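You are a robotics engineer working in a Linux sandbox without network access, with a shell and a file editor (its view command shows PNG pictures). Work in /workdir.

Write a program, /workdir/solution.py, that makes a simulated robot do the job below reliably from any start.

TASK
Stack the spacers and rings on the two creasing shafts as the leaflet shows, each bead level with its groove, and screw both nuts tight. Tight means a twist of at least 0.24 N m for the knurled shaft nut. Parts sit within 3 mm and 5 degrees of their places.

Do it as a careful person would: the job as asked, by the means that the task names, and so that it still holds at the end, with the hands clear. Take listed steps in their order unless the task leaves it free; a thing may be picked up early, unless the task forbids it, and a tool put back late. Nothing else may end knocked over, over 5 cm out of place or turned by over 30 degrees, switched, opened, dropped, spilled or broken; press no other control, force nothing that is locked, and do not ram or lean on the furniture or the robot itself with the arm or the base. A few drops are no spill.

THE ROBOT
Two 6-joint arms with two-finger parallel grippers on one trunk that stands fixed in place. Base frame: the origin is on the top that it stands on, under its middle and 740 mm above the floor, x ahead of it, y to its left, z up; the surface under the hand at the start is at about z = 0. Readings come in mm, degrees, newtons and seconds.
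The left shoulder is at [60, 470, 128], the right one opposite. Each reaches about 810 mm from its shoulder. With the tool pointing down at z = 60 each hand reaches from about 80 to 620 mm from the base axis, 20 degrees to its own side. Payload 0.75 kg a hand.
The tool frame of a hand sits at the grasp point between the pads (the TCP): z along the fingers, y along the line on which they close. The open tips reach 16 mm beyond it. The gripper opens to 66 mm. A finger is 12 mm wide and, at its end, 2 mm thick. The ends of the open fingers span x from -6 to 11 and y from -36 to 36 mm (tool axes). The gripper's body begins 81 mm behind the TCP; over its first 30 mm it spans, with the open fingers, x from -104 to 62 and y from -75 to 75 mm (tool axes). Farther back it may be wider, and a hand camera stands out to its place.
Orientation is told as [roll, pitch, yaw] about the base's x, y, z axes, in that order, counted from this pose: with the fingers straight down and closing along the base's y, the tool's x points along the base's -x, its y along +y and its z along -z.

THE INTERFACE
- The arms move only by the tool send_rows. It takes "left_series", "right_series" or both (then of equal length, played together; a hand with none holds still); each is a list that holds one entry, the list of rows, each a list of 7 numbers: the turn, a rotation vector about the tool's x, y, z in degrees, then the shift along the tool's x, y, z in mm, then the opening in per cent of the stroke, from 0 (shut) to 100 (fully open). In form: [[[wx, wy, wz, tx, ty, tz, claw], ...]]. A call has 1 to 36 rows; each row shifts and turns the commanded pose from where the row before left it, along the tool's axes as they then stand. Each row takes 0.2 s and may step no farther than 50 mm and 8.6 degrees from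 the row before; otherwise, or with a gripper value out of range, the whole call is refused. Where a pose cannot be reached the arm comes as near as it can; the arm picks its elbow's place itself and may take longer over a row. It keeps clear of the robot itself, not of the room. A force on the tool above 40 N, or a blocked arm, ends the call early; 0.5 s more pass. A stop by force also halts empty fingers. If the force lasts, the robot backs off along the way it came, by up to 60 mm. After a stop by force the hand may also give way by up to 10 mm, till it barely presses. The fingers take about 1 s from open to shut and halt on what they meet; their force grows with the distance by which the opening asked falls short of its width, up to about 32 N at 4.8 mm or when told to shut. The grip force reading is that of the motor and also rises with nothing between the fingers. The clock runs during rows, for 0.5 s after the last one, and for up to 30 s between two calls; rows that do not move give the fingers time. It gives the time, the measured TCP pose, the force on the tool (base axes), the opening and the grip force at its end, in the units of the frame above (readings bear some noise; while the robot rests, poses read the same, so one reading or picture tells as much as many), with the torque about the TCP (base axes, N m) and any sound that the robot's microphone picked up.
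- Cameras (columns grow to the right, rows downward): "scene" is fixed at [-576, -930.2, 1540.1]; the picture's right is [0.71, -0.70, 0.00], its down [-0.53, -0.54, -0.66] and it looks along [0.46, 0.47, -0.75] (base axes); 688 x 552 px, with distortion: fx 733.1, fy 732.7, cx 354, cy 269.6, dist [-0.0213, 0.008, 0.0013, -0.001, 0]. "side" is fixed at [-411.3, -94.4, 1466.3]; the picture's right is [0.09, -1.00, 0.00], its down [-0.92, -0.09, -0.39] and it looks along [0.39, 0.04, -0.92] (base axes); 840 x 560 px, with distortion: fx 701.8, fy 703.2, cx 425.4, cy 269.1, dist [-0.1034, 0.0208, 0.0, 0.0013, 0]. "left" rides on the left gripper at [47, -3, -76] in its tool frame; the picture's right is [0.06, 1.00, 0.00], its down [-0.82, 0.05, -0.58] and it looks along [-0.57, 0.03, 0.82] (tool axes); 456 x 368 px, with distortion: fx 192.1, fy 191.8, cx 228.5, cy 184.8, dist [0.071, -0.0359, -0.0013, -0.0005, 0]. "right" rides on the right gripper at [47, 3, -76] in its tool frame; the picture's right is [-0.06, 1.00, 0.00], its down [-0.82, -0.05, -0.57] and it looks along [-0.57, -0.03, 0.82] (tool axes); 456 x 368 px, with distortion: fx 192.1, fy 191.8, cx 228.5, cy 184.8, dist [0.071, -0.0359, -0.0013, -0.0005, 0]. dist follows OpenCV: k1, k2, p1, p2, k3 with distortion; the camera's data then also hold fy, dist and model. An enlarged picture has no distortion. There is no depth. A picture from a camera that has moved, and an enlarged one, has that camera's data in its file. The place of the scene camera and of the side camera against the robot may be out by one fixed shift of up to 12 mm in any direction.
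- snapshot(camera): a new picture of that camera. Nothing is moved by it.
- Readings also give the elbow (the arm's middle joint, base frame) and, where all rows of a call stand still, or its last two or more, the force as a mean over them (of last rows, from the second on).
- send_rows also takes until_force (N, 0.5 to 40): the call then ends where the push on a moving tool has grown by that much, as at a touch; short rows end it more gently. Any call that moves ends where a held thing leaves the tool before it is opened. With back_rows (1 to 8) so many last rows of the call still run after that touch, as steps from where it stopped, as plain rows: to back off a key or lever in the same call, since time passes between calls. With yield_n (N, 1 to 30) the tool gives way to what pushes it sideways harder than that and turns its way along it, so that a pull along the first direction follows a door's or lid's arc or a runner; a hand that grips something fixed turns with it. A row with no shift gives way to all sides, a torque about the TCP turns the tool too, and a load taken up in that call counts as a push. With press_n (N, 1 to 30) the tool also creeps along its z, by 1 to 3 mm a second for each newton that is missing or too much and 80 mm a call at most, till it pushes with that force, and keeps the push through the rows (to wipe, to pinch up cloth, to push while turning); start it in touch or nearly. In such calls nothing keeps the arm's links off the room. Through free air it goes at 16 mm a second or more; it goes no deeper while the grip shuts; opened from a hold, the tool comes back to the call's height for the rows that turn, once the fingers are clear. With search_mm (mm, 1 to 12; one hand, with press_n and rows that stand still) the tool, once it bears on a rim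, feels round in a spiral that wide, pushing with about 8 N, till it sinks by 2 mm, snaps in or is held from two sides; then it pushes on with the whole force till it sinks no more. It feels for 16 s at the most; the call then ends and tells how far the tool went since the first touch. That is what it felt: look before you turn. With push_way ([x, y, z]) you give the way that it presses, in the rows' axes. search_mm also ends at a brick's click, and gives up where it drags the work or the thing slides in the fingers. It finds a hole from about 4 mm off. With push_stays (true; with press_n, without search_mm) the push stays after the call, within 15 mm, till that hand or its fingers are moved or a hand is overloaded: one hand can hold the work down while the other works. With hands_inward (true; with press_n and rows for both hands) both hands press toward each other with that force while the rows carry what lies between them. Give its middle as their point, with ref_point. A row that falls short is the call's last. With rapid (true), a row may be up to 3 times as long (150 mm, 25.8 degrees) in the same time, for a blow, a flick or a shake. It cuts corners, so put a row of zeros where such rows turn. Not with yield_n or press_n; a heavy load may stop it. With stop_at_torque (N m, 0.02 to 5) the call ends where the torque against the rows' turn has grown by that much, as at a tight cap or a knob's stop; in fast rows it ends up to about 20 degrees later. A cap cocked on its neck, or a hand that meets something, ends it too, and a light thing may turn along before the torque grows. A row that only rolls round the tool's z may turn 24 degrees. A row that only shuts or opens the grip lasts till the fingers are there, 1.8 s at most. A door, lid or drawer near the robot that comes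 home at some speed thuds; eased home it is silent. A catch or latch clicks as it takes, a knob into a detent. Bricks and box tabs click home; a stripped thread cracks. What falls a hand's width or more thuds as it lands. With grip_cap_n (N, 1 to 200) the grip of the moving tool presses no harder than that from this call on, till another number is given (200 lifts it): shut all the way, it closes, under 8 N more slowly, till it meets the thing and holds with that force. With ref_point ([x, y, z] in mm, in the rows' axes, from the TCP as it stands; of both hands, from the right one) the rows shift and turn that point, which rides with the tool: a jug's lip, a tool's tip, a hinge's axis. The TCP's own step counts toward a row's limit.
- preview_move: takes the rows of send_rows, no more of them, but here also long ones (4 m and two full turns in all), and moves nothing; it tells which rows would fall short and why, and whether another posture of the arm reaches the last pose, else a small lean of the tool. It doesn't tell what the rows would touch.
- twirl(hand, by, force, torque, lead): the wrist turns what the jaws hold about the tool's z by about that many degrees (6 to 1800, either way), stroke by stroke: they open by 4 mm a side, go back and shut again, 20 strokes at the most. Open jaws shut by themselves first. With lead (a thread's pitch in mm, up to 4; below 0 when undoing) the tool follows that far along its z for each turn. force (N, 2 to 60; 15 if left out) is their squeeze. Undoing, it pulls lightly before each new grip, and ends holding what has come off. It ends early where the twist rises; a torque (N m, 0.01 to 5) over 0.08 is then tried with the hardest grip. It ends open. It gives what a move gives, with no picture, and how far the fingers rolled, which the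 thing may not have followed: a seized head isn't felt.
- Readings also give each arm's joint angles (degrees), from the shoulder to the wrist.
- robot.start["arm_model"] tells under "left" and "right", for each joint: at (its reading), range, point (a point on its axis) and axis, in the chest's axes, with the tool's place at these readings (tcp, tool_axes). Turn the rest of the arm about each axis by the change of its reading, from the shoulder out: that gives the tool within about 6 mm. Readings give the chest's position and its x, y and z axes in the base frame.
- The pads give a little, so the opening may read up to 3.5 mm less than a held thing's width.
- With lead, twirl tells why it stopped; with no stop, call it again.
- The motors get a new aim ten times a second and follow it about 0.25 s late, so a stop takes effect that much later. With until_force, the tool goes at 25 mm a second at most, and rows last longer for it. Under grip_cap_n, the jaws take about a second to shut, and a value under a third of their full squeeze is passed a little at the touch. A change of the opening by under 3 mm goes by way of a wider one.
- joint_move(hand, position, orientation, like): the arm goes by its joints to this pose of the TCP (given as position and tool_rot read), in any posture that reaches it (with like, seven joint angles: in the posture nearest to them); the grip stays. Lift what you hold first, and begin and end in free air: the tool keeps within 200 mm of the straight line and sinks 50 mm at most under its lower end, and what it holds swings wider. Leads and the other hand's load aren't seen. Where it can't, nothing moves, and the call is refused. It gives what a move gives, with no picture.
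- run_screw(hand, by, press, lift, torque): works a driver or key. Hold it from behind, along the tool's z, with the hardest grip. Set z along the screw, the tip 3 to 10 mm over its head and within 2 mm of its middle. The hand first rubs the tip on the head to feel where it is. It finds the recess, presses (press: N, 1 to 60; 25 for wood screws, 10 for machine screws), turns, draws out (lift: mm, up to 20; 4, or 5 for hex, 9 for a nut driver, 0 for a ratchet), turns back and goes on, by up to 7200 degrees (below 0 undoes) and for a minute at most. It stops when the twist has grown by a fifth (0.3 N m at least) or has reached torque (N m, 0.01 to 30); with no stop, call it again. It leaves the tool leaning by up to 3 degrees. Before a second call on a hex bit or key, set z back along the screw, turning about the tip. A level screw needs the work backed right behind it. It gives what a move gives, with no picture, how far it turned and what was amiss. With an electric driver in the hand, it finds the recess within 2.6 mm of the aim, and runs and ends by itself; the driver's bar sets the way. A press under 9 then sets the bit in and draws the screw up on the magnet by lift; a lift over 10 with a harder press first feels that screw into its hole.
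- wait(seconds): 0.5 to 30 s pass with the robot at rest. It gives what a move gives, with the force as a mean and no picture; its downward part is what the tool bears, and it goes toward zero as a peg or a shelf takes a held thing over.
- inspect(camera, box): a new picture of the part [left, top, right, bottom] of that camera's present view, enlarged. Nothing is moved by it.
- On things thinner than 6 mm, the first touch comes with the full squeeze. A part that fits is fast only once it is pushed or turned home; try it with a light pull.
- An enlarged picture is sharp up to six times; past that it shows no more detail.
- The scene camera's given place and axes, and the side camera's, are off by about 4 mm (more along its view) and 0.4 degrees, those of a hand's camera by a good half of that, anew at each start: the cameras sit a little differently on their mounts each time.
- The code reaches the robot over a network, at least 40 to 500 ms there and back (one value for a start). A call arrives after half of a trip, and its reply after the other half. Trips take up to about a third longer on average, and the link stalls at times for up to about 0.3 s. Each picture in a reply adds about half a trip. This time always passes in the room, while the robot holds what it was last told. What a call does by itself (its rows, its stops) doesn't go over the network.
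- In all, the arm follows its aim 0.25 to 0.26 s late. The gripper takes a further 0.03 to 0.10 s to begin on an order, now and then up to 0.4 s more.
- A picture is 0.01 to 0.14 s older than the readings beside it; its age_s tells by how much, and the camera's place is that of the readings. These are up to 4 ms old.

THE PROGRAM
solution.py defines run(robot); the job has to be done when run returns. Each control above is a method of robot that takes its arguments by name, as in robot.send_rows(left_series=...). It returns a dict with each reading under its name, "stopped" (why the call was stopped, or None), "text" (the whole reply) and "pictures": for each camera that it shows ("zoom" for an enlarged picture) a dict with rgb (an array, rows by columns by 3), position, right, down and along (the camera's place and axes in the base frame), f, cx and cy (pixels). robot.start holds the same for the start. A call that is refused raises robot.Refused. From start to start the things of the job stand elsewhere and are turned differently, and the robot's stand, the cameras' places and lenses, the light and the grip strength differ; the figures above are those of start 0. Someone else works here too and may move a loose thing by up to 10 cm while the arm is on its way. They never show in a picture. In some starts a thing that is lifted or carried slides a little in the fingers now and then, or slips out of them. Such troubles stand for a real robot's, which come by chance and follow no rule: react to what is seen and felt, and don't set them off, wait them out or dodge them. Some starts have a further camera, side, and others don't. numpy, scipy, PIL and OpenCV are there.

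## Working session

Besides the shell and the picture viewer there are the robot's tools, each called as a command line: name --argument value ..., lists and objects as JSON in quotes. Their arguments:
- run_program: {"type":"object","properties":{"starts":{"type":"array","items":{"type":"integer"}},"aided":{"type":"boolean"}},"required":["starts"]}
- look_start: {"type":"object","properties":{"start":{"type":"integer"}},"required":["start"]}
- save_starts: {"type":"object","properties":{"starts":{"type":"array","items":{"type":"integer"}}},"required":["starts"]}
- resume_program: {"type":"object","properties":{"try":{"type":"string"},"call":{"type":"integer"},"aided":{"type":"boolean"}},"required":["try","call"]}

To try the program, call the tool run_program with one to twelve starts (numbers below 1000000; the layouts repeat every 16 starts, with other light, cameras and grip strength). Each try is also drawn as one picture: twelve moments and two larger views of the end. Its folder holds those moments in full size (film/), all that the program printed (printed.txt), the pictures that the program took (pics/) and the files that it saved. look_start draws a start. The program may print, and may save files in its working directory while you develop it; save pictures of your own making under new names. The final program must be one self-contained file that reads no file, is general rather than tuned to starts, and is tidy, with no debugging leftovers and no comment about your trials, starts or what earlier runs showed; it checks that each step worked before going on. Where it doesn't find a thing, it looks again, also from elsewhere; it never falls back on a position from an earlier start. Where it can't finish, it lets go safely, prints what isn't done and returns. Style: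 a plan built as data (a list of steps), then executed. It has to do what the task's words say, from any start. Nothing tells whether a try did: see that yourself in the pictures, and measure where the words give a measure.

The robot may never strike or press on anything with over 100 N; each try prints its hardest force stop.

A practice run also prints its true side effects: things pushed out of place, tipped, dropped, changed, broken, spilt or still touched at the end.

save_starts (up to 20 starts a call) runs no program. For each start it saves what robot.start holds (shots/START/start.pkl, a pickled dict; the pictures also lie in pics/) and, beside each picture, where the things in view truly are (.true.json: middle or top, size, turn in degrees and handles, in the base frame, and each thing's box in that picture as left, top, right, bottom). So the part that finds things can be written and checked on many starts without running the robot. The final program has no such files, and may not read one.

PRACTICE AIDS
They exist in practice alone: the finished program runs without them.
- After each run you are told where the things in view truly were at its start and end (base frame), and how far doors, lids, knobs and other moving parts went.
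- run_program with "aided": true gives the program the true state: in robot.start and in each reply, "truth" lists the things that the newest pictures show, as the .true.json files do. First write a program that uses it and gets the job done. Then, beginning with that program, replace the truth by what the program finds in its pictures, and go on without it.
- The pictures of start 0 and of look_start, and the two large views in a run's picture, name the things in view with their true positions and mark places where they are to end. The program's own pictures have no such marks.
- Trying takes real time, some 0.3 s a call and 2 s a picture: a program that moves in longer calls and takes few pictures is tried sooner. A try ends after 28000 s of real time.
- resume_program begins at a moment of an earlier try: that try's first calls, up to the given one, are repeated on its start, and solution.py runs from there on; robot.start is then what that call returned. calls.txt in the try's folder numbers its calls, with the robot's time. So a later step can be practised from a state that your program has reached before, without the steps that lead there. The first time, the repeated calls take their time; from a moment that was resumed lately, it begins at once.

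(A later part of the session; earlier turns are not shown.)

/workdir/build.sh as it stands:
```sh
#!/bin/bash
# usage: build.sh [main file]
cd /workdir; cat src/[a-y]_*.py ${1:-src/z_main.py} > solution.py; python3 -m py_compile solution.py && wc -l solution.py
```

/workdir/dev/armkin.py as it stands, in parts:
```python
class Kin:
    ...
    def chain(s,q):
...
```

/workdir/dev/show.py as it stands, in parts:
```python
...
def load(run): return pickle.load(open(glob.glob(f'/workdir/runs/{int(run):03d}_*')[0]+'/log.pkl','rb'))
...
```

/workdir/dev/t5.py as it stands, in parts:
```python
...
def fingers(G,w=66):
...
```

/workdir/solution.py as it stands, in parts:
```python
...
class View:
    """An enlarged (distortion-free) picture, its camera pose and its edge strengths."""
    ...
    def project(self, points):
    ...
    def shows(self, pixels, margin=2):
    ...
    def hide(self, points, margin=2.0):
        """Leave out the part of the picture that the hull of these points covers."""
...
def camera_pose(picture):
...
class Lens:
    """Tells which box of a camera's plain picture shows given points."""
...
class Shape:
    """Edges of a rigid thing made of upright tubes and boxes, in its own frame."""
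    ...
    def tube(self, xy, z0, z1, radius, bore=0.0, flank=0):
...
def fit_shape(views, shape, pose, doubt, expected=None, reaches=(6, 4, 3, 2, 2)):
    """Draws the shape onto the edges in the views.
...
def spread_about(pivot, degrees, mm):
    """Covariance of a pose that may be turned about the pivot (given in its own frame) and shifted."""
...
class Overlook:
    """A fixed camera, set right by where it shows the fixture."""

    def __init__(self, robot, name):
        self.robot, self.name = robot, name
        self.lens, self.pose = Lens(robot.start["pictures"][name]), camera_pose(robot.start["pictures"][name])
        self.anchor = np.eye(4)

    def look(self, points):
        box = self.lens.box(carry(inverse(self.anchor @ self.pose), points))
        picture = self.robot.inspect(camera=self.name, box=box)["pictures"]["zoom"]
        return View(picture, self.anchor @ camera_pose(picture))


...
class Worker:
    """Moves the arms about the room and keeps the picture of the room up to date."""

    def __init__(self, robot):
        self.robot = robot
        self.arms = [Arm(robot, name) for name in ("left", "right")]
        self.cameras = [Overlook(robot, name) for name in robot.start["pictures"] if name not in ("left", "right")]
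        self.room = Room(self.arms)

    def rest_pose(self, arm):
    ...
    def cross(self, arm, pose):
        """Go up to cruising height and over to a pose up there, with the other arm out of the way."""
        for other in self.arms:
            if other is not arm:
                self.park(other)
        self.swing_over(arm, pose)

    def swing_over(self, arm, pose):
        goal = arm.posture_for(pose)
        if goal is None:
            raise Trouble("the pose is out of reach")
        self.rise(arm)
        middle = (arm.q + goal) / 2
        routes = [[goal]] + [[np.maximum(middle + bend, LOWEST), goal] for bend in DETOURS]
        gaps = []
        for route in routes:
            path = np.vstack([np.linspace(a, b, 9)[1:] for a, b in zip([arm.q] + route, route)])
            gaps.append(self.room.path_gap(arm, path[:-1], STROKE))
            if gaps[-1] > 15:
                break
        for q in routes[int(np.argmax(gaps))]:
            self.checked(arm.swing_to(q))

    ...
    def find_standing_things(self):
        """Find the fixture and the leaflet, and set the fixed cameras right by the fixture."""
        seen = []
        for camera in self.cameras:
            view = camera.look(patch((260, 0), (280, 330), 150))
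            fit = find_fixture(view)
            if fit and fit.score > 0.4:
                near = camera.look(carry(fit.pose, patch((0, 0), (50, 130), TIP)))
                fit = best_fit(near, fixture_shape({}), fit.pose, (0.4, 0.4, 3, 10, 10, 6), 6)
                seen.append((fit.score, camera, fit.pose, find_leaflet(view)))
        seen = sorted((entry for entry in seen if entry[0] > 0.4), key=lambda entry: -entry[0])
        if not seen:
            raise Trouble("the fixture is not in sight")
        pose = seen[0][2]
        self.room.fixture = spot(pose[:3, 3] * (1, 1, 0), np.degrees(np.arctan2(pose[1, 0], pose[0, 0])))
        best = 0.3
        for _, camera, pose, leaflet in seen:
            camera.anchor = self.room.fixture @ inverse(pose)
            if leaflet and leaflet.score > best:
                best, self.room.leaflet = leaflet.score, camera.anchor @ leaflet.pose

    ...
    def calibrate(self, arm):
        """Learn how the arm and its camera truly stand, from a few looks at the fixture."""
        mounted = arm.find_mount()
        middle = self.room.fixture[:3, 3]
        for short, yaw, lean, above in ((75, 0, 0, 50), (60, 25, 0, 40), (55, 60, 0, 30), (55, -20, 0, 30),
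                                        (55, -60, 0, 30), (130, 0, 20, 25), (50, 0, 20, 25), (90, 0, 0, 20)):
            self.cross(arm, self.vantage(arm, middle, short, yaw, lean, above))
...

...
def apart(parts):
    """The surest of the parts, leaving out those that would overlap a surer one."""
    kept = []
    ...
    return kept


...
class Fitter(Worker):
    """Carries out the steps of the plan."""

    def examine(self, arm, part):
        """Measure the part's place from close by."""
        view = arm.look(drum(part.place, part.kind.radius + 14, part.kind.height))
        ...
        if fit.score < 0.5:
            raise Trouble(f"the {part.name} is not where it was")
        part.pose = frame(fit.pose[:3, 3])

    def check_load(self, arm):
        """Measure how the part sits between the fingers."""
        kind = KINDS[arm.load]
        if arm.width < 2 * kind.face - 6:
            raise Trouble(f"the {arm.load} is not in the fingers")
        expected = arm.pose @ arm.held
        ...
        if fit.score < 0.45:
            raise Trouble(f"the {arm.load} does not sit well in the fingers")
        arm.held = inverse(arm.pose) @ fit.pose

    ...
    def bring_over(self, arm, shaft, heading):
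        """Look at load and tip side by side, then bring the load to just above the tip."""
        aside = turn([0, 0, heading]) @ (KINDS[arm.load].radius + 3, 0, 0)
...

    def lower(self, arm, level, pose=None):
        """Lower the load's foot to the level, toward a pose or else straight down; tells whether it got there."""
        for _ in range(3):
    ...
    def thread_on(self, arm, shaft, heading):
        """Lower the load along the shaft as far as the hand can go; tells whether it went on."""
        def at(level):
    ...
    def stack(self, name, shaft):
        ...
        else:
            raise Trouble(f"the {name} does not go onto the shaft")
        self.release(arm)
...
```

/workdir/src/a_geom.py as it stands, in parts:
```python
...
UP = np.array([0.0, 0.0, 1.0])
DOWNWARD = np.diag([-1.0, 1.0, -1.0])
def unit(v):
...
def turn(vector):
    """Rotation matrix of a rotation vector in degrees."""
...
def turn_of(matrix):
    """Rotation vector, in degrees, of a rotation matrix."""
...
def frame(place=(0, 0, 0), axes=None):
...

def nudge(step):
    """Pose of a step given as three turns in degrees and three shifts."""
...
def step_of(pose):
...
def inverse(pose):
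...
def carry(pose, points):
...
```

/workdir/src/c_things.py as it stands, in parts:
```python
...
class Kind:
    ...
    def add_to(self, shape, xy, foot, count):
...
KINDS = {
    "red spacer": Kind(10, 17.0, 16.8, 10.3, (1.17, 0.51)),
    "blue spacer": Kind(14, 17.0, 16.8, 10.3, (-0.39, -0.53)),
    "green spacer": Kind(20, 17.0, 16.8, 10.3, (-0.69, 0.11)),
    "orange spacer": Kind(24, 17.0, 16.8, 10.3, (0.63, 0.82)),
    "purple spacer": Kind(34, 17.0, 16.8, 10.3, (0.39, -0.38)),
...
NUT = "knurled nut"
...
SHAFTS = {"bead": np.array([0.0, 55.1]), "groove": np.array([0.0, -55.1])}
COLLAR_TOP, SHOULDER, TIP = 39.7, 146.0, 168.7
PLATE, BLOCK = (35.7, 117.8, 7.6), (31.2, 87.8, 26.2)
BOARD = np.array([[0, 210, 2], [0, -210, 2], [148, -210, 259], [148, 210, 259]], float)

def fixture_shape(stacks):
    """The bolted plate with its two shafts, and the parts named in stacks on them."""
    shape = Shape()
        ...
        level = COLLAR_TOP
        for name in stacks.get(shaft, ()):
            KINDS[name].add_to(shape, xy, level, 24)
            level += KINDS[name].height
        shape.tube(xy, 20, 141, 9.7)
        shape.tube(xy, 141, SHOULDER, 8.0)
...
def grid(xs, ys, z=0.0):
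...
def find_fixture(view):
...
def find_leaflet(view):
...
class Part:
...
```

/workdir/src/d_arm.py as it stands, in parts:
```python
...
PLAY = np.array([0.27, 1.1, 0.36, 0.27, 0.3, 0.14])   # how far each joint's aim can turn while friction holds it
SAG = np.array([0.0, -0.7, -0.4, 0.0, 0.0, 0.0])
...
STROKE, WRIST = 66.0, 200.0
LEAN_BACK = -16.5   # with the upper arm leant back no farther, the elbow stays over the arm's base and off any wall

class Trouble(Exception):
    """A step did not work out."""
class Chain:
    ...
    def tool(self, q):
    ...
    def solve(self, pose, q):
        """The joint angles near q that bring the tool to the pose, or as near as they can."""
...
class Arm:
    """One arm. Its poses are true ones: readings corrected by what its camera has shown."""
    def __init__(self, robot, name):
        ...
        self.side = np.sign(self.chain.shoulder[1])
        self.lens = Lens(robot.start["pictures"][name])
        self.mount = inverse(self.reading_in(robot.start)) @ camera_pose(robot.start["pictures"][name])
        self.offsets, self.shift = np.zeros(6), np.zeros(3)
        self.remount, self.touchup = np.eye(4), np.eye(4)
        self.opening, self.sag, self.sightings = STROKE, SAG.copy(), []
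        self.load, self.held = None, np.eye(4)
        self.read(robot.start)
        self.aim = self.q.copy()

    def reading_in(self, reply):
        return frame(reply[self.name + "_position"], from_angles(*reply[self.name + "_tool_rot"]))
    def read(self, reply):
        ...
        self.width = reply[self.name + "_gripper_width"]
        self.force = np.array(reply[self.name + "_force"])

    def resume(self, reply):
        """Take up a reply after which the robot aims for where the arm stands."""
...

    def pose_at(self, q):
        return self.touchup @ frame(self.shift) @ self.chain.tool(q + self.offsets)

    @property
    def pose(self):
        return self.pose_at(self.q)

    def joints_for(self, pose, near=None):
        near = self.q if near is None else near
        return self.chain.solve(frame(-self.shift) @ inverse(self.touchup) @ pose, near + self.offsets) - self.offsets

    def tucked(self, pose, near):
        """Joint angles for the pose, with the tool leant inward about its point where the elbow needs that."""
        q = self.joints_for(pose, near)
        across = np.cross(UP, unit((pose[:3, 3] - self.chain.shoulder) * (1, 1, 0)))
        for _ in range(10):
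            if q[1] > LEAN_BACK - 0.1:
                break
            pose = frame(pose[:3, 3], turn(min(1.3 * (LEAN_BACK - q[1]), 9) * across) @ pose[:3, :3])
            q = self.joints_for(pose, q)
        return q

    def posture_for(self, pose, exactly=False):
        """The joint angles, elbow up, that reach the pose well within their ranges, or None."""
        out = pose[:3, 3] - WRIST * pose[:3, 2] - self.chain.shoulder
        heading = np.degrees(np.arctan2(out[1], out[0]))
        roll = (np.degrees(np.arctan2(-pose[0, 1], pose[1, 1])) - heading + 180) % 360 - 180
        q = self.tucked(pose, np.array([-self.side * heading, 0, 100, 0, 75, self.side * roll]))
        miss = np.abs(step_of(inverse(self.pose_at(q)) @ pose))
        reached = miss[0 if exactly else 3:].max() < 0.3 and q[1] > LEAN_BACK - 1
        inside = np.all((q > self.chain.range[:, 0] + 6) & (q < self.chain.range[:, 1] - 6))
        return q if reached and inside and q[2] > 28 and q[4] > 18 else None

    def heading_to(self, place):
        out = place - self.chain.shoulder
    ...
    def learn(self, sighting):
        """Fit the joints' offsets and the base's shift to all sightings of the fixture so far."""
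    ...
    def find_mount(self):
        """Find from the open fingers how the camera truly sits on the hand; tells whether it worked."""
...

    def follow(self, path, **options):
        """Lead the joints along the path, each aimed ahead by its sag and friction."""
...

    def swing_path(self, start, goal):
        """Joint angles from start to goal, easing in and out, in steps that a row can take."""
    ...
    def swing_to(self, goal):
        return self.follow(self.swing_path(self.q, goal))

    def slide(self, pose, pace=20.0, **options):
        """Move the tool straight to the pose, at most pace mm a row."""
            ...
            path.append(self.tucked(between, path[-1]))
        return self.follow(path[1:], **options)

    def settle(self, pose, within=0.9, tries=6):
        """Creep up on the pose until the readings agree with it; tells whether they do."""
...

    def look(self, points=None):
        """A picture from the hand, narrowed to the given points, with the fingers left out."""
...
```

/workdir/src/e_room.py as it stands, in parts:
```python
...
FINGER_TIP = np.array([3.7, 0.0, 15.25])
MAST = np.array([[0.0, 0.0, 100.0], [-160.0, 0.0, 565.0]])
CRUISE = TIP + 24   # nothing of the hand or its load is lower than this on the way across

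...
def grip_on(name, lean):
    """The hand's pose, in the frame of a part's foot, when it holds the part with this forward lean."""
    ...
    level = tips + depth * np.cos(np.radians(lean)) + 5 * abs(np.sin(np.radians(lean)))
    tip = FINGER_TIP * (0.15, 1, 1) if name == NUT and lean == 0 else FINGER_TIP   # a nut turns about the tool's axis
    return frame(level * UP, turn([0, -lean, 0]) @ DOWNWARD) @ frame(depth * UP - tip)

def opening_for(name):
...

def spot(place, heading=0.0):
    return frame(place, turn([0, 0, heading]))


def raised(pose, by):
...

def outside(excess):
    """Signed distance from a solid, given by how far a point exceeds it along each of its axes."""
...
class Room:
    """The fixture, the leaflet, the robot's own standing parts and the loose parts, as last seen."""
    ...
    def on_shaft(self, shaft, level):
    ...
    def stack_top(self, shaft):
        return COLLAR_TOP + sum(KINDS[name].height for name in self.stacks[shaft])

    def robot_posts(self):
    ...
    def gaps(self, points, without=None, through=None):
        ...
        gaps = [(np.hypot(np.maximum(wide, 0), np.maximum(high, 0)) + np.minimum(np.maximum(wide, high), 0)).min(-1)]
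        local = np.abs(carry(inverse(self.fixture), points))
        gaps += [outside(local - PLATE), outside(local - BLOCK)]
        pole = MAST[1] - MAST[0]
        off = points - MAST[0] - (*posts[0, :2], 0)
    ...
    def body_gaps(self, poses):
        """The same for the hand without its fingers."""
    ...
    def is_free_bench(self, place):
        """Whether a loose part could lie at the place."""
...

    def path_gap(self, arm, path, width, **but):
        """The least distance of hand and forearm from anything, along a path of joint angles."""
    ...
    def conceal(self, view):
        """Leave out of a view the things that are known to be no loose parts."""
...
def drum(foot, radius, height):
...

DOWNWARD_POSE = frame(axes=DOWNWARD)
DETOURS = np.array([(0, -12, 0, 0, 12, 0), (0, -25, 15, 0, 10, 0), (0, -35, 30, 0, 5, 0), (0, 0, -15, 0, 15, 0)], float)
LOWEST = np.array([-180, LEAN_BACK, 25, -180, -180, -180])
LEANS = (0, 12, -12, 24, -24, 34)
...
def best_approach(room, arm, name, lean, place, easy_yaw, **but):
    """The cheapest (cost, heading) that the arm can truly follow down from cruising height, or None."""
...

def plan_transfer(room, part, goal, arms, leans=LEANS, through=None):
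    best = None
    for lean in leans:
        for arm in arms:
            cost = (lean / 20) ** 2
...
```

```bash
cd /workdir; python3 - <<'E'
p='src/c_things.py';s=open(p).read()
s=s.replace('''COLLAR_TOP, SHOULDER, TIP = 39.7, 146.0, 168.7
''','''COLLAR_TOP, SHOULDER, TIP = 39.7, 146.0, 168.7
THREAD, PITCH = 158.0, 1.5   # a loose nut slides over the tip until its foot is at THREAD
''')
s=s.replace('''and the parts named in stacks on them."""''','''and the parts (name, level of foot) in stacks on them."""''')
s=s.replace('''        for name in stacks.get(shaft, ()):
            KINDS[name].add_to(shape, xy, level, 24)
            level += KINDS[name].height
''','''        for name, foot in stacks.get(shaft, ()):
            KINDS[name].add_to(shape, xy, foot, 24)
            level = foot + KINDS[name].height
''')
open(p,'w').write(s)

p='src/d_arm.py';s=open(p).read()
s=s.replace('''        self.opening, self.sag, self.sightings = STROKE, SAG.copy(), []
        self.load, self.held = None, np.eye(4)
        self.read(robot.start)
        self.aim = self.q.copy()
''','''        self.opening, self.sightings = STROKE, []
        self.load, self.held, self.lean = None, np.eye(4), 0
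        self.read(robot.start)
        self.aim = self.q + SAG
''')
old=s[s.index('    def resume(self'):s.index('    def pose_at')]
s=s.replace(old,'')
s=s.replace('''        self.force = np.array(reply[self.name + "_force"])
''','''        self.force = np.array(reply[self.name + "_force"])
        self.twist = -np.array(reply[self.name + "_ft_torque"]) @ self.reading[:3, 2]
''')
old=s[s.index('    def follow(self'):s.index('    def swing_path')]
s=s.replace(old,'''    def follow(self, path):
        """Lead the joints along the path, each aimed ahead by its sag and friction."""
        before = last = self.q
        lead, aims = self.aim - self.q - SAG, [self.aim]
        for q in path:
            lead = np.clip(lead + 3 * (q - last), -PLAY / 2, PLAY / 2)
            aims.append(q + SAG + lead)
            last = q
        poses = [self.chain.tool(q) for q in aims]
        steps = [step_of(inverse(a) @ b) for a, b in zip(poses, poses[1:])]
        for first in range(0, len(steps), 35):
            self.move(steps[first:first + 35])
        slid = (np.abs(self.q - before) > 0.08) & (np.abs(lead) > 0.499 * PLAY)
        self.aim = self.q + SAG + np.where(slid, lead, np.clip(aims[-1] - self.q - SAG, -PLAY / 2, PLAY / 2))

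    def send(self, steps, **options):
        """Send steps as rows; gives why the call was stopped, if it was."""
        rows = [[round(float(value), 4) for value in (*step, 100 * self.opening / STROKE)] for step in steps]
        reply = self.robot.send_rows(**{self.name + "_series": [rows]}, **options)
        self.read(reply)
        if reply["stopped"] or "press_n" in options:
            self.aim = self.q + SAG
        return reply["stopped"]

    def move(self, steps):
        stopped = self.send(steps)
        if stopped:
            raise Trouble(stopped)

''')
s=s.replace('''        return self.follow(self.swing_path(self.q, goal))''','''        self.follow(self.swing_path(self.q, goal))''')
s=s.replace("def slide(self, pose, pace=20.0, **options):","def slide(self, pose, pace=20.0):")
s=s.replace("        return self.follow(path[1:], **options)","        self.follow(path[1:])")
old=s[s.index('    def settle(self'):s.index('    def look(self')]
s=s.replace(old,'''    @property
    def presses(self):
        return self.force[2] > TOUCH

    def settle(self, pose, within=0.9, tries=6):
        """Creep up on the pose until the readings agree with it, or the hand bears on something."""
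        pose = self.pose_at(self.tucked(pose, self.q))
        for _ in range(tries):
            miss = step_of(inverse(self.pose) @ pose)
            if self.presses or max(np.linalg.norm(miss[3:]), np.linalg.norm(miss[:3])) < within:
                return
            self.slide(pose, 8)

    def roll(self, by, pace, forward=0.0, **options):
        """Turn the hand clockwise about its own axis, pace degrees a row; gives why it stopped, if it did."""
        count = max(1, int(np.ceil(abs(by) / pace)))
        step = np.array([0, 0, by, 0, 0, forward], float)
        stopped = self.send([step / count] * count, **options)
        if not stopped:
            self.aim = self.chain.solve(self.chain.tool(self.aim) @ nudge(step), self.q)
        return stopped

    def feel_for_hole(self, way):
        """Press the load lightly this way and let the robot feel round for the hole."""
        self.send([np.zeros(6)] * 3, press_n=6, search_mm=4, push_way=(way @ self.pose[:3, :3]).round(3).tolist())

    def set_opening(self, width):
        self.opening = float(np.clip(width, 0, STROKE))
        self.send([np.zeros(6)])

''')
s=s.replace('''LEAN_BACK = ''','''TOUCH = 12.0   # an upward force reading that friction alone does not reach
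LEAN_BACK = ''')
open(p,'w').write(s)

p='src/e_room.py';s=open(p).read()
s=s.replace('''    tip = FINGER_TIP * (0.15, 1, 1) if name == NUT and lean == 0 else FINGER_TIP   # a nut turns about the tool's axis
    return frame(level * UP, turn([0, -lean, 0]) @ DOWNWARD) @ frame(depth * UP - tip)''','''    return frame(level * UP, turn([0, -lean, 0]) @ DOWNWARD) @ frame(depth * UP - FINGER_TIP)''')
s=s.replace('''        return COLLAR_TOP + sum(KINDS[name].height for name in self.stacks[shaft])
''','''        return max((foot + KINDS[name].height for name, foot in self.stacks[shaft]), default=COLLAR_TOP)

    def seat(self, name, shaft):
        """The level at which such a part comes to rest when it is let go on the shaft."""
        return THREAD if name == NUT else self.stack_top(shaft)
''')
s=s.replace('''        local = np.abs(carry(inverse(self.fixture), points))
        gaps += [outside(local - PLATE), outside(local - BLOCK)]
''','''        local = carry(inverse(self.fixture), points)
        gaps += [outside(np.abs(local) - PLATE), outside(np.abs(local) - BLOCK), (WALLS - local[..., :2]).min(-1),
                 np.maximum(local[..., 1] - NEIGHBOUR[0], local[..., 2] - NEIGHBOUR[1])]
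''')
s=s.replace('''CRUISE = TIP''','''WALLS = np.array([455.0, 620.0])   # ahead and to the left of the fixture, which is bolted to the bench
NEIGHBOUR = (-575.0, 270.0)        # where the other job's things begin to the right of it, and how high they are
CRUISE = TIP''')
s=s.replace("def plan_transfer(room, part, goal, arms, leans=LEANS, through=None):\n    best = None\n    for lean in leans:\n        for arm in arms:","def plan_transfer(room, part, goal, through=None):\n    \"\"\"The easiest way to take the part to the goal in one grip, or None.\"\"\"\n    best = None\n    for lean in LEANS:\n        for arm in room.arms:")
s=s.replace('''    def path_gap(self''','''    def open_places(self, near):
        """Places on the bench with room to put a part down and take it up again, the handiest first."""
        places = grid(np.arange(40, 340, 30), np.arange(-330, 331, 30)).reshape(-1, 3)
        gaps = self.gaps(places + 12 * UP)
        costs = np.linalg.norm(places - near * (1, 1, 0), axis=1) - 5 * np.minimum(gaps, 80)
        return [places[i] for i in np.argsort(costs) if gaps[i] > 42]

    def path_gap(self''')
open(p,'w').write(s)
E
cat > src/f_job.py <<'E'
# ---------------------------------------------------------------- looking about

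BENCH_MIDDLE, BENCH_HALF = np.array([180.0, 0.0]), np.array([290.0, 510.0])
SEARCH_PLACES = np.array([(x, side * y, 0) for x, y in ((210, 160), (30, 150), (380, 130), (300, 380), (-40, 280), (90, 0))
                          for side in (1, -1)], float)
CALIBRATION_LOOKS = ((75, 0, 0, 50), (60, 25, 0, 40), (55, 60, 0, 30), (55, -20, 0, 30),
                     (55, -60, 0, 30), (130, 0, 20, 25), (50, 0, 20, 25), (90, 0, 0, 20))
SIDESTEPS = ((0, 0), (45, 25), (-25, -30), (70, -15))


class Overlook:
    """A fixed camera, set right by where it shows the fixture."""

    def __init__(self, robot, name):
        self.robot, self.name = robot, name
        self.lens, self.pose = Lens(robot.start["pictures"][name]), camera_pose(robot.start["pictures"][name])
        self.anchor = np.eye(4)

    def look(self, points):
        box = self.lens.box(carry(inverse(self.anchor @ self.pose), points))
        picture = self.robot.inspect(camera=self.name, box=box)["pictures"]["zoom"]
        return View(picture, self.anchor @ camera_pose(picture))


def patch(middle, half, top=45.0):
    return np.array([(middle[0] + i * half[0], middle[1] + j * half[1], z)
                     for i in (-1, 1) for j in (-1, 1) for z in (0, top)])


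def apart(parts):
    """The surest of the parts, leaving out those that would overlap a surer one."""
    kept = []
    for part in sorted(parts, key=lambda part: -part.score):
        if all(np.linalg.norm((part.place - other.place)[:2]) > part.kind.face + other.kind.face - 4 for other in kept):
            kept.append(part)
    return kept


class Worker:
    """Moves the arms about the room and keeps the picture of the room up to date."""

    def __init__(self, robot):
        self.arms = [Arm(robot, name) for name in ("left", "right")]
        self.cameras = [Overlook(robot, name) for name in robot.start["pictures"] if name not in ("left", "right")]
        self.room = Room(self.arms)
        self.setbacks = 0

    def nearest_arm(self, place):
        return min(self.arms, key=lambda arm: np.linalg.norm(place - arm.chain.shoulder))

    def rest_pose(self, arm):
        return frame(arm.chain.shoulder + (285, 0, 190), DOWNWARD)

    def rise(self, arm):
        low = carry(arm.pose, FINGER_TIP)[2]
        if arm.load:
            low = min(low, arm.foot[2])
        if low < CRUISE - 7:
            arm.slide(raised(arm.pose, CRUISE + 3 - low), 25)

    def cross(self, arm, pose):
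        """Go up to cruising height and over to a pose up there, with the other arm out of the way."""
        for other in self.arms:
            if other is not arm:
                self.park(other)
        self.swing_over(arm, pose)

    def swing_over(self, arm, pose):
        goal = arm.posture_for(pose)
        if goal is None:
            raise Trouble("the pose is out of reach")
        self.rise(arm)
        middle = (arm.q + goal) / 2
        routes = [[goal]] + [[np.maximum(middle + bend, LOWEST), goal] for bend in DETOURS]
        gaps = []
        for route in routes:
            path = np.vstack([np.linspace(a, b, 9)[1:] for a, b in zip([arm.q] + route, route)])
            gaps.append(self.room.path_gap(arm, path[:-1], STROKE) if self.room.fixture is not None else np.inf)
            if gaps[-1] > 15:
                break
        if max(gaps) < 0:
            raise Trouble("there is no free way across")
        for q in routes[int(np.argmax(gaps))]:
            arm.swing_to(q)

    def park(self, arm):
        if np.linalg.norm(arm.pose[:3, 3] - self.rest_pose(arm)[:3, 3]) > 40:
            self.swing_over(arm, self.rest_pose(arm))

    def take_vantage(self, arm, place, short=60.0, yaw=0.0, lean=0.0, above=20.0):
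        """Bring the hand's camera to where it has the place in view: somewhere else after each setback."""
        back, spin = SIDESTEPS[self.setbacks % len(SIDESTEPS)]
        out = (place - arm.chain.shoulder) * (1, 1, 0)
        for retreat in (0, 30, 60, 100, 140):
            reach = np.clip(np.linalg.norm(out) - short - back - retreat, 205, 470 + 3 * lean)
            where = arm.chain.shoulder * (1, 1, 0) + reach * unit(out) + (CRUISE + above) * UP
            pose = spot(where, arm.heading_to(place) + yaw + spin) @ frame(axes=turn([0, -lean, 0]) @ DOWNWARD)
            q = arm.posture_for(pose)
            if q is not None and (self.room.fixture is None or self.room.path_gap(arm, [q], STROKE) > 15):
                return self.cross(arm, pose)
        raise Trouble("there is no room to look from")

    def lookouts(self):
        """The fixed cameras, and then, for as long as more are asked for, the hands held high."""
        yield self.cameras
        for arm in self.arms:
            self.take_vantage(arm, np.r_[BENCH_MIDDLE, 0], 130, 0, 0, 130)
            yield [arm]

    def find_standing_things(self):
        """Find the fixture and the leaflet, and set the fixed cameras right by the fixture."""
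        for arm in self.arms:
            self.park(arm)
        fixture, leaflets = None, []
        for cameras in self.lookouts():
            seen = []
            for camera in cameras:
                view = camera.look(patch((260, 0), (280, 330), 150))
                fit = find_fixture(view)
                if fit and fit.score > 0.4:
                    near = camera.look(carry(fit.pose, patch((0, 0), (50, 130), TIP)))
                    fit = best_fit(near, fixture_shape({}), fit.pose, (0.4, 0.4, 3, 10, 10, 6), 6)
                seen.append((camera, fit if fit and fit.score > 0.4 else None, find_leaflet(view)))
            for camera, fit, leaflet in sorted(seen, key=lambda entry: -entry[1].score if entry[1] else 0):
                if fit and fixture is None:
                    fixture = spot(fit.pose[:3, 3] * (1, 1, 0), np.degrees(np.arctan2(fit.pose[1, 0], fit.pose[0, 0])))
                anchor = fixture @ inverse(fit.pose) if fit else np.eye(4)
                if camera in self.cameras:
                    camera.anchor = anchor
                if leaflet and leaflet.score > 0.3:
                    leaflets.append((leaflet.score, anchor @ leaflet.pose))
            if fixture is not None and leaflets:
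                self.room.fixture, self.room.leaflet = fixture, max(leaflets, key=lambda entry: entry[0])[1]
                return
        raise Trouble("the fixture or the leaflet is not in sight")

    def sight_fixture(self, arm):
        """Look at the fixture from the hand and correct the arm by it; tells whether it was seen."""
        fixture, shape = self.room.fixture, fixture_shape(self.room.stacks)
        view = arm.look(carry(fixture, patch((0, 0), (45, 128), TIP + 6)))
        if arm.load:
            kind = KINDS[arm.load]
            view.hide(carry(arm.pose @ arm.held, drum((0, 0, -1), kind.radius + 1, kind.height + 2)))
        hand = carry(inverse(fixture), view.place)
        if arm.sightings:
            doubt, slack, variants = spread_about(hand, 1.5, 4), (30 if len(arm.sightings) < 4 else 7), ()
        else:
            doubt, slack = spread_about(hand, 6, 20), 65
            variants = [frame(view.place + lift * UP) @ spot((0, 0, 0), spin) @ frame(-view.place) @ fixture
                        for spin in np.arange(-14, 15, 3.5) for lift in (-12, 2, 16)]
        fit = best_fit(view, shape, fixture, doubt, slack, variants)
        if fit.score < 0.42 or fit.count < 60:
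            return False
        fit = fit_shape([view], shape, fit.pose, spread_about(hand, 5, 20), None, (2, 2))
        noise = np.linalg.inv(fit.sureness + 1e-3 * np.eye(6)) + spread_about(hand, 0.2, 0.5)
        seen = inverse(arm.pose) @ fit.pose
        arm.learn((arm.q.copy(), inverse(fixture), seen, np.linalg.cholesky(np.linalg.inv(noise)).T))
        tip = (*SHAFTS[min(SHAFTS, key=lambda shaft: np.linalg.norm(SHAFTS[shaft] - hand[:2]))], TIP)
        arm.touchup = frame(carry(fixture, tip) - carry(arm.pose @ seen, tip))
        return True

    def calibrate(self, name):
        """Learn how the arm and its camera truly stand, from a few looks at the fixture."""
        arm = next(arm for arm in self.arms if arm.name == name)
        arm.forget()
        arm.set_opening(STROKE)
        mounted = arm.find_mount()
        for look in CALIBRATION_LOOKS:
            self.take_vantage(arm, self.room.fixture[:3, 3], *look)
            mounted = mounted or arm.find_mount()
            if mounted:
                self.sight_fixture(arm)
        if len(arm.sightings) < 5:
            raise Trouble(f"the {name} hand's camera does not show the fixture well")

    def parts_in(self, view, middle, half, doubt):
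        self.room.conceal(view)
        return [part for part in find_parts(view, middle, half, doubt) if self.room.is_free_bench(part.place)]

    def survey(self):
        """Look for loose parts all over the bench with the fixed cameras."""
        for arm in self.arms:
            self.park(arm)
        found = []
        half = BENCH_HALF / (1, 3)
        for camera in self.cameras:
            for share in (-2, 0, 2):
                middle = BENCH_MIDDLE + share * half * (0, 1)
                found += self.parts_in(camera.look(patch(middle, half + 20)), middle, half, (0.4, 0.4, 0.1, 9, 9, 2))
        self.room.parts = apart(found + self.room.parts)

    def look_over(self, arm, place):
        """Look down from the hand on the bench round the place; brings the parts there up to date and gives them."""
        self.take_vantage(arm, place)
        view = arm.look(patch(place, (125, 125)))
        found = self.parts_in(view, place[:2], (130, 130), (0.7, 0.7, 0.1, 9, 9, 2))
        unseen = [part for part in self.room.parts if np.abs(part.place - place).max() > 130
                  or not view.shows(view.project(drum(part.place, 20, part.top))).all()]
        for part in found:
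            part.score += 1
        self.room.parts = apart(found + unseen)
        return [part for part in found if part in self.room.parts]


E
cat > src/g_fit.py <<'E'
# ---------------------------------------------------------------- handling the parts

TIGHT, AIMED_TWIST = 0.24, 0.42
TWIST_DOUBT = 0.09   # how much of a twist reading may be the wrist's own friction
NUT_STROKE, MOST_STROKES = 300.0, 18


class Fitter(Worker):
    """Carries out the steps of the plan."""

    def __init__(self, robot):
        super().__init__(robot)
        self.last_held = None   # where a part was last in the fingers, as long as it is not known where it went

    def leads(self, name, goal, shaft):
        """Arms and places to look for such a part, the most promising first."""
        def known():
            options = [(plan_transfer(self.room, part, goal, shaft), part.place)
                       for part in self.room.parts if part.name == name]
            for transfer, place in sorted(options, key=lambda option: option[0].cost if option[0] else np.inf):
                yield transfer.arm if transfer else self.nearest_arm(place), place

        if self.last_held is not None:
            place, self.last_held = self.last_held * (1, 1, 0), None
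            yield self.nearest_arm(place), place
        yield from known()
        self.survey()
        yield from known()
        for place in sorted(SEARCH_PLACES, key=lambda place: place[1] < 0):
            yield self.nearest_arm(place + (0, 1, 0)), place

    def locate(self, name, goal, shaft):
        """Such a part, freshly seen from a hand."""
        for arm, place in self.leads(name, goal, shaft):
            parts = [part for part in self.look_over(arm, place) if part.name == name]
            if parts:
                return min(parts, key=lambda part: np.linalg.norm(part.place - place))
        raise Trouble(f"no {name} is in sight")

    def examine(self, arm, part):
        """Measure the part's place from close by."""
        view = arm.look(drum(part.place, part.kind.radius + 14, part.kind.height))
        fit = best_fit(view, part.kind.shape, frame(part.place), (0.6, 0.6, 0.1, 10, 10, 2.5), 12)
        if fit.score < 0.45 or abs(fit.pose[2, 3]) > 6:
            raise Trouble(f"the {part.name} is not where it was")
        part.pose = frame(fit.pose[:3, 3])

    def check_load(self, arm):
        """Measure how the part sits between the fingers."""
        kind = KINDS[arm.load]
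        if not arm.holds(kind):
            raise Trouble(f"the {arm.load} is not in the fingers")
        expected = arm.pose @ arm.held
        view = arm.look(carry(expected, drum((0, 0, -4), kind.radius + 6, kind.height + 8)))
        middle = frame(kind.height / 2 * UP)
        variants = [expected @ middle @ nudge([0, tilt, 0, 0, 0, 0]) @ inverse(middle) for tilt in (-20, -10, 10, 20)]
        fit = best_fit(view, kind.shape, expected, (1.0, 8, 0.1, 5, 1.0, 5), 9, variants)
        if fit.score < 0.4:
            raise Trouble(f"the {arm.load} does not sit well in the fingers")
        arm.held = inverse(arm.pose) @ fit.pose

    def pick(self, part, transfer):
        arm, grip = transfer.arm, grip_on(part.name, transfer.lean)
        tips = carry(grip, FINGER_TIP)[2]

        def over(level):
            return raised(spot(part.place, transfer.pick_heading) @ grip, level - tips)

        arm.touchup, arm.opening = np.eye(4), opening_for(part.name)
        self.cross(arm, over(CRUISE))
        for level in (64, part.kind.height + 7):
            arm.slide(over(level), 25)
            self.examine(arm, part)
        arm.settle(over(part.kind.height + 5), 1.2)
        arm.slide(over(tips + 3), 8)
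        arm.settle(over(tips), 0.9, 3)
        arm.held = inverse(arm.pose) @ spot(part.place, transfer.pick_heading)
        arm.held[1, 3] = 0
        arm.set_opening(0)
        arm.load, arm.lean = part.name, transfer.lean
        self.room.parts.remove(part)
        arm.slide(raised(arm.pose, 50), 15)
        self.check_load(arm)

    def lower(self, arm, level, pose=None):
        """Lower the load's foot to the level, toward a pose or else straight down; tells whether it got there."""
        for _ in range(3):
            arm.slide(raised(arm.pose, level - arm.foot[2]) if pose is None else pose, 6)
            if arm.foot[2] < level + 2.5 or arm.presses:
                break
        return arm.foot[2] < level + 2.5

    def release(self, arm):
        arm.set_opening(opening_for(arm.load))
        arm.load = None
        self.rise(arm)

    def put_down(self, arm, place, heading):
        """Stand the load on the bench."""
        part = Part(arm.load, frame(place), 1.0)
        self.cross(arm, arm.carrying(place + CRUISE * UP, heading))
        arm.slide(arm.carrying(place + 14 * UP, heading), 25)
        self.lower(arm, 0.5, arm.carrying(place + 0.5 * UP, heading))
        self.room.parts.append(part)
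        self.release(arm)

    def relay(self, part, goal, shaft):
        """Move a part that no single grip takes to its goal to a place from where one does."""
        for place in self.room.open_places((part.place + goal) / 2)[:12]:
            transfer = plan_transfer(self.room, part, place)
            if transfer and plan_transfer(self.room, Part(part.name, frame(place), 0), goal, shaft):
                self.pick(part, transfer)
                return self.put_down(transfer.arm, place, transfer.put_heading)
        raise Trouble(f"the {part.name} lies where no hand can take it")

    def fetch(self, name, shaft):
        """Take up such a part with a grip that suits the shaft."""
        goal = self.room.on_shaft(shaft, max(self.room.seat(name, shaft), 110))
        for _ in range(2):
            part = self.locate(name, goal, shaft)
            transfer = plan_transfer(self.room, part, goal, shaft)
            if transfer:
                self.pick(part, transfer)
                return transfer
            self.relay(part, goal, shaft)
        raise Trouble(f"no grip takes the {name} to the shaft")

    def bring_over(self, arm, shaft, heading):
        """Look at load and tip side by side, then bring the load to just above the tip."""
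        aside = turn([0, 0, heading]) @ (KINDS[arm.load].radius + 3, 0, 0)
        self.cross(arm, arm.carrying(self.room.on_shaft(shaft, CRUISE) + aside, heading))
        self.check_load(arm)
        self.sight_fixture(arm)
        arm.slide(arm.carrying(self.room.on_shaft(shaft, TIP + 16), heading), 10)
        self.check_load(arm)
        arm.settle(arm.carrying(self.room.on_shaft(shaft, TIP + 6), heading), 1.3, 4)

    def get_past(self, arm, shaft, heading, edge):
        """Lower the load over an edge of the shaft, feeling for the way if it bears on it; tells whether it did."""
        def at(level):
            return arm.carrying(self.room.on_shaft(shaft, level), heading)

        self.lower(arm, edge + 4, at(edge + 4))
        arm.settle(at(edge + 3), 0.9, 3)
        if not self.lower(arm, edge - 6, at(edge - 6)):
            arm.feel_for_hole(-UP)
        return arm.foot[2] < edge - 3.5

    def thread_on(self, arm, shaft, heading):
        """Lower the load along the shaft as far as the hand can go; tells whether it went on."""
        seat = self.room.seat(arm.load, shaft)
        edges = [edge for edge in (TIP, SHOULDER - 2) if edge > seat]
        if not all(self.get_past(arm, shaft, heading, edge) for edge in edges):
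            return False
        self.check_load(arm)
        if arm.foot[2] > edges[-1] - 2.5:
            return False
        levels = np.arange(arm.foot[2], seat + 1, -2.0)
        lowest = seat + 1
        if len(levels):
            free = self.room.body_gaps([raised(arm.pose, level - arm.foot[2]) for level in levels]) > 5
            lowest = lowest if free.all() else levels[max(np.argmin(free) - 1, 0)]
            for level in [*np.arange(levels[0] - 18, lowest + 5, -20), lowest]:
                if not self.lower(arm, level):
                    break
        return True

    def level_of(self, arm, name, shaft, level):
        """How high the foot of such a part sits on the shaft, near this level; None if there is none."""
        kind, foot = KINDS[name], self.room.on_shaft(shaft, level)
        shape = Shape()
        kind.add_to(shape, (0, 0), 0, 48)
        shape.tube((0, 0), 0, SHOULDER - level, 9.7)
        shape.tube((0, 0), 0, TIP - level, 5.8)
        for short, yaw in ((110, 0), (85, 30), (130, -25)):
            self.take_vantage(arm, foot, short, yaw)
            self.sight_fixture(arm)
            view = arm.look(drum(foot - 10 * UP, kind.radius + 12, kind.height + 25))
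            fit = best_fit(view, shape, frame(foot), (0.3, 0.3, 0.1, 0.8, 0.8, 4), 3)
            if fit.score > 0.45:
                return fit.pose[2, 3]
        return None

    def is_seated(self, arm, name, shaft, seat):
        level = self.level_of(arm, name, shaft, seat)
        return level is not None and abs(level - seat) < 3

    def stack(self, name, shaft):
        """Put the next part on a shaft, unless it has slipped onto it in an earlier try."""
        seat, tip = self.room.seat(name, shaft), self.room.on_shaft(shaft, TIP)
        slipped_here = self.last_held is not None and np.linalg.norm((self.last_held - tip)[:2]) < 60
        if not (slipped_here and self.is_seated(self.nearest_arm(tip), name, shaft, seat)):
            transfer = self.fetch(name, shaft)
            arm, heading = transfer.arm, transfer.put_heading
            for _ in range(3):
                self.bring_over(arm, shaft, heading)
                if self.thread_on(arm, shaft, heading):
                    break
            else:
                raise Trouble(f"the {name} does not go onto the shaft")
            self.last_held = tip
            self.release(arm)
            if not self.is_seated(arm, name, shaft, seat):
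                raise Trouble(f"the {name} is not down on its seat")
        self.last_held = None
        self.room.stacks[shaft].append((name, seat))

    def grip_nut(self, arm, shaft, seat, level):
        """Wind the open hand back, centre it on the nut near this level and shut it; gives the nut's level."""
        kind = KINDS[NUT]
        arm.set_opening(opening_for(NUT) + 4)
        if arm.roll(arm.side * arm.q[5] - NUT_STROKE / 2, 22):
            raise Trouble("the open hand met something")
        foot = self.room.on_shaft(shaft, level)
        view = arm.look(drum(foot - 4 * UP, kind.radius + 10, kind.height + 8))
        fit = best_fit(view, kind.shape, frame(foot), (0.5, 0.5, 0.1, 2, 2, 2), 6)
        if fit.score > 0.4:
            arm.touchup = frame((foot - fit.pose[:3, 3]) * (1, 1, 0)) @ arm.touchup
            level = fit.pose[2, 3]
        heading = np.degrees(np.arctan2(-arm.pose[0, 1], arm.pose[1, 1]))
        pose = spot(self.room.on_shaft(shaft, seat + 3 + FINGER_TIP[2]), heading) @ frame(axes=DOWNWARD)
        if np.linalg.norm(arm.pose[:3, 3] - pose[:3, 3]) > 8:
            arm.slide(pose, 8)
        arm.settle(pose, 1.2, 3)
        arm.set_opening(0)
        if not arm.holds(kind):
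            raise Trouble("the nut is not between the fingers")
        return level

    def twist_home(self, arm):
        """Turn the gripped nut on in small steps while the twist grows; gives the greatest twist."""
        most = 0.0
        for _ in range(16):
            arm.roll(1.5 if arm.twist < AIMED_TWIST - 0.15 else 0.8, 2)
            most = max(most, arm.twist)
            if most >= AIMED_TWIST:
                break
        return most

    def tighten(self, shaft):
        """Run the nut down its thread stroke by stroke, and twist it tight."""
        stack = self.room.stacks[shaft]
        seat, level = stack[-2][1] + KINDS[stack[-2][0]].height, stack[-1][1]
        tip = self.room.on_shaft(shaft, TIP)
        arm = self.nearest_arm(tip)
        self.take_vantage(arm, tip, 50)
        self.sight_fixture(arm)
        arm.opening = opening_for(NUT) + 4
        self.cross(arm, spot(tip + 40 * UP, arm.heading_to(tip)) @ frame(axes=DOWNWARD))
        advance = PITCH * NUT_STROKE / 360
        stiff, twist = False, 0.0
        for _ in range(MOST_STROKES):
            level = self.grip_nut(arm, shaft, seat, level)
            stack[-1] = (NUT, level)
            near = level < seat + 3
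            if stiff and near:
                twist = self.twist_home(arm)
                if twist > TIGHT + TWIST_DOUBT:
                    break
            forward = 2 * advance if level > THREAD - 1.5 else advance
            by = NUT_STROKE / 2 + arm.side * arm.q[5]
            stiff = arm.roll(by, 8.5 if near else 20, forward, stop_at_torque=0.2)
            level = level if stiff else max(seat, level - advance)
        arm.set_opening(opening_for(NUT) + 4)
        self.rise(arm)
        if twist <= TIGHT + TWIST_DOUBT:
            raise Trouble("the nut does not come tight")
        stack[-1] = (NUT, seat)
        if not self.is_seated(arm, NUT, shaft, seat):
            raise Trouble("the nut is not down on the stack")

    def let_go(self):
        """Stand on the bench whatever a hand still holds, and lift the open hands clear."""
        for arm in self.arms:
            if arm.load and arm.holds(KINDS[arm.load]):
                for place in self.room.open_places(arm.foot):
                    approach = best_approach(self.room, arm, arm.load, arm.lean, place, 60)
                    if approach:
                        self.put_down(arm, place, approach[1])
                        break
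            elif arm.load:
                self.last_held = arm.foot
                self.release(arm)
            else:
                arm.set_opening(max(arm.opening, opening_for(NUT)))
                self.rise(arm)

    def stand_back(self):
        for arm in self.arms:
            self.park(arm)


E
cat > src/z_main.py <<'E'
# ---------------------------------------------------------------- the plan

LEAFLET = [
    {"bead": "blue spacer", "groove": "red spacer"},
    {"bead": "brass bead ring", "groove": "black groove ring"},
    {"bead": "silver spacer", "groove": "purple spacer"},
    {"bead": "brass bead ring", "groove": "black groove ring"},
    {"bead": "orange spacer", "groove": "green spacer"},
]
TRIES = 8


def make_plan():
    """The job as a list of steps: what is to be done in words, the method that does it, its arguments."""
    plan = [("find the fixture and the leaflet", Fitter.find_standing_things, ())]
    plan += [(f"calibrate the {name} arm", Fitter.calibrate, (name,)) for name in ("left", "right")]
    plan.append(("find the loose parts", Fitter.survey, ()))
    for layer in LEAFLET:
        plan += [(f"put a {name} on the {shaft} shaft", Fitter.stack, (name, shaft)) for shaft, name in layer.items()]
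    for shaft in SHAFTS:
        plan.append((f"put a nut on the {shaft} shaft", Fitter.stack, (NUT, shaft)))
        plan.append((f"screw the nut on the {shaft} shaft tight", Fitter.tighten, (shaft,)))
    return plan


def carry_out(robot, fitter, words, method, arguments=()):
    """Try a step, with the hands freed after each setback; tells whether it worked."""
    for fitter.setbacks in range(TRIES):
        try:
            if fitter.setbacks:
                fitter.let_go()
            method(fitter, *arguments)
            return True
        except (Trouble, robot.Refused) as trouble:
            print(f"Setback in '{words}': {trouble}")
    return False


def run(robot):
    fitter, plan = Fitter(robot), make_plan()
    while plan and carry_out(robot, fitter, *plan[0]):
        plan.pop(0)
    if plan:
        carry_out(robot, fitter, "let go", Fitter.let_go)
    carry_out(robot, fitter, "stand back", Fitter.stand_back)
    for words, _, _ in plan:
        print("Not done:", words)
    if not plan:
        print("Both shafts are stacked and both nuts are tight.")
E
python3 - <<'E'
p='/workdir/src/d_arm.py';s=open(p).read()
s=s.replace('''        self.offsets, self.shift = np.zeros(6), np.zeros(3)
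        self.remount, self.touchup = np.eye(4), np.eye(4)
        self.opening, self.sightings = STROKE, []
        self.load, self.held, self.lean = None, np.eye(4), 0
''','''        self.opening, self.load, self.held, self.lean = STROKE, None, np.eye(4), 0
        self.forget()
''')
s=s.replace('''    def reading_in(self''','''    def forget(self):
        """Drop all corrections of the readings."""
        self.offsets, self.shift, self.sightings = np.zeros(6), np.zeros(3), []
        self.remount, self.touchup = np.eye(4), np.eye(4)

    def reading_in(self''')
s=s.replace('''    def joints_for(self''','''    @property
    def foot(self):
        """The middle of the load's underside."""
        return (self.pose @ self.held)[:3, 3]

    def holds(self, kind):
        return 2 * kind.face - 6 < self.width < 2 * kind.radius + 3

    def carrying(self, place, heading):
        """The hand's pose that sets the foot of its load upright at the place."""
        return spot(place, heading) @ inverse(self.held)

    def joints_for(self''')
open(p,'w').write(s)
p='/workdir/src/e_room.py';s=open(p).read()
old=s[s.index('def spot('):s.index('def outside(')]
s=s.replace(old,'').replace("DOWNWARD_POSE = frame(axes=DOWNWARD)\n","")
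open(p,'w').write(s)
p='/workdir/src/a_geom.py';s=open(p).read()
s=s.replace('def nudge(step)',old.replace('def spot(place, heading=0.0):\n','def spot(place, heading=0.0):\n    """An upright pose, turned to a heading in degrees."""\n')+'def nudge(step)')
open(p,'w').write(s)
E
cat > exp/dbg.py <<'E'


import pickle,os,sys,traceback
np.set_printoptions(precision=1,suppress=True,linewidth=200)
LOG=[];TXT=open('trace.txt','w');T0=time.time()
def say(*a): print(f'{JOB.robot.n:4d}',*a,file=TXT,flush=True)
def keep(view,**k): LOG.append(dict(jpg=cv2.imencode('.png',view.rgb)[1],f=view.f,centre=view.centre,pose=view.pose.copy(),hidden=np.packbits(view.hidden),fixture=JOB.room.fixture,truth=JOB.robot.truth,**k))
_bf=best_fit
def best_fit(view,shape,expected,doubt,slack,variants=()):
    f=_bf(view,shape,expected,doubt,slack,variants);who=sys._getframe(1).f_code.co_name
    name=[n for n,k in KINDS.items() if k.shape is shape]
    name=name[0] if name else sys._getframe(1).f_locals['name'] if who=='level_of' else {k:list(v) for k,v in JOB.room.stacks.items()}
    say(f'  #{len(LOG)}',who,name[:3] if isinstance(name,str) else '-',round(f.score,2),f.count,step_of(inverse(expected)@f.pose),'z',f.pose[2,3].round(1))
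    keep(view,who=who,name=name,expected=expected,fit=f.pose,score=f.score)
    return f
_fp=find_parts
def find_parts(view,middle,half,doubt):
    P=_fp(view,middle,half,doubt)
    say(f'  #{len(LOG)} parts',[(p.name[:3],round(float(p.score),2),*p.place[:2].round().astype(int).tolist()) for p in P])
    keep(view,who='parts',middle=middle,half=half,doubt=doubt,found=[(p.name,p.pose,p.score) for p in P])
    return P
_sl=Arm.slide
def slide(self,pose,pace=20.):
    try: _sl(self,pose,pace)
    finally: say('    slide',sys._getframe(1).f_code.co_name,'z',round(pose[2,3],1),'err',self.pose[:3,3]-pose[:3,3],turn_of(pose[:3,:3].T@self.pose[:3,:3]),'F',self.force,'w',self.width)
Arm.slide=slide
_ro=Arm.roll
def roll(self,by,pace,forward=0.,**k):
    r=_ro(self,by,pace,forward,**k);say('    roll',round(by,1),pace,'q5',self.q[5].round(1),'twist',round(self.twist,2),'tcp',self.pose[:3,3],'w',self.width,bool(r));return r
Arm.roll=roll
def wrap(cls,name):
    f=getattr(cls,name)
    def g(self,*a,**k):
        say(name,*[x.name if hasattr(x,'name') else (x.arm.name,x.lean,round(x.pick_heading),round(x.put_heading)) if isinstance(x,Transfer) else x for x in a])
        try: return f(self,*a,**k)
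        except Trouble as t:
            if name in('stack','tighten','calibrate'): say('TROUBLE',t)
            raise
        finally:
            if name=='calibrate': say([(x.offsets,x.shift,step_of(x.remount)) for x in self.arms if x.name==a[0]])
            if name in('stack','tighten','survey'): STATES[self.robot.n]=state_of(self)
    setattr(cls,name,g)
for n in('stack','pick','look_over','bring_over','release','calibrate','survey','tighten','relay','put_down','let_go'): wrap(Fitter,n)
wrap(Arm,'feel_for_hole')
STATES={}
def dump():
    pickle.dump(LOG,open('log.pkl','wb'));pickle.dump((JOB.robot.start,STATES),open('state.pkl','wb'))
def state_of(J):
    return pickle.dumps(dict(arms=[{k:v for k,v in vars(a).items() if k not in('robot','chain','lens')} for a in J.arms],fixture=J.room.fixture,leaflet=J.room.leaflet,stacks=J.room.stacks,anchors=[c.anchor for c in J.cameras],parts=[(p.name,p.pose,p.score) for p in J.room.parts]))

class Spy:
    def __init__(s,r): s.r=r;s.start=r.start;s.Refused=r.Refused;s.truth=None;s.n=0;s.press=''
    def __getattr__(s,n):
        f=getattr(s.r,n)
        def g(**k):
            x=f(**k);s.n+=1
            if x.get('truth'): s.truth=x['truth']
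            if n!='inspect':
                L=[l for l in x['text'].split('\n') if not l.startswith(('left_','right_','chest','time_s','left joints','right joints','stops so far','hardest press'))]
                if L: say('    TEXT',x['time_s'],' | '.join(L)[:300])
            return x
        return g
_init=Fitter.__init__
def init(self,robot):
    global JOB
    JOB=self;self.robot=robot if isinstance(robot,Spy) else Spy(robot);_init(self,self.robot)
Fitter.__init__=init
def resumed(robot,run,call):
    start,states=pickle.load(open(f'/workdir/runs/{run}/state.pkl','rb'));S=pickle.loads(states[call])
    sp=Spy(robot);sp.start=start;sp.n=call;J=Fitter(sp)
    for a,d in zip(J.arms,S['arms']): vars(a).update(d);a.read(robot.start)
    J.room.fixture,J.room.leaflet,J.room.stacks=S['fixture'],S['leaflet'],S['stacks']
    for c,x in zip(J.cameras,S['anchors']): c.anchor=x
    J.room.parts=[Part(*p) for p in S['parts']]
    return J
_run=run
def run(robot):
    try: _run(robot)
    except Exception: print(traceback.format_exc()[-500:])
    dump()
E
./build.sh "src/z_main.py exp/dbg.py"; python3 -m pyflakes solution.py 2>&1 | head
```

```text
1658 solution.py
python3.13: No module named pyflakes
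```

```bash
cd /workdir; sed -i 's/by = NUT_STROKE \/ 2 + arm.side \* arm.q\[5\]/by = min(NUT_STROKE, NUT_STROKE \/ 2 + arm.side * arm.q[5])/' src/g_fit.py; ./build.sh "src/z_main.py exp/dbg.py"
```

```text
1658 solution.py
```

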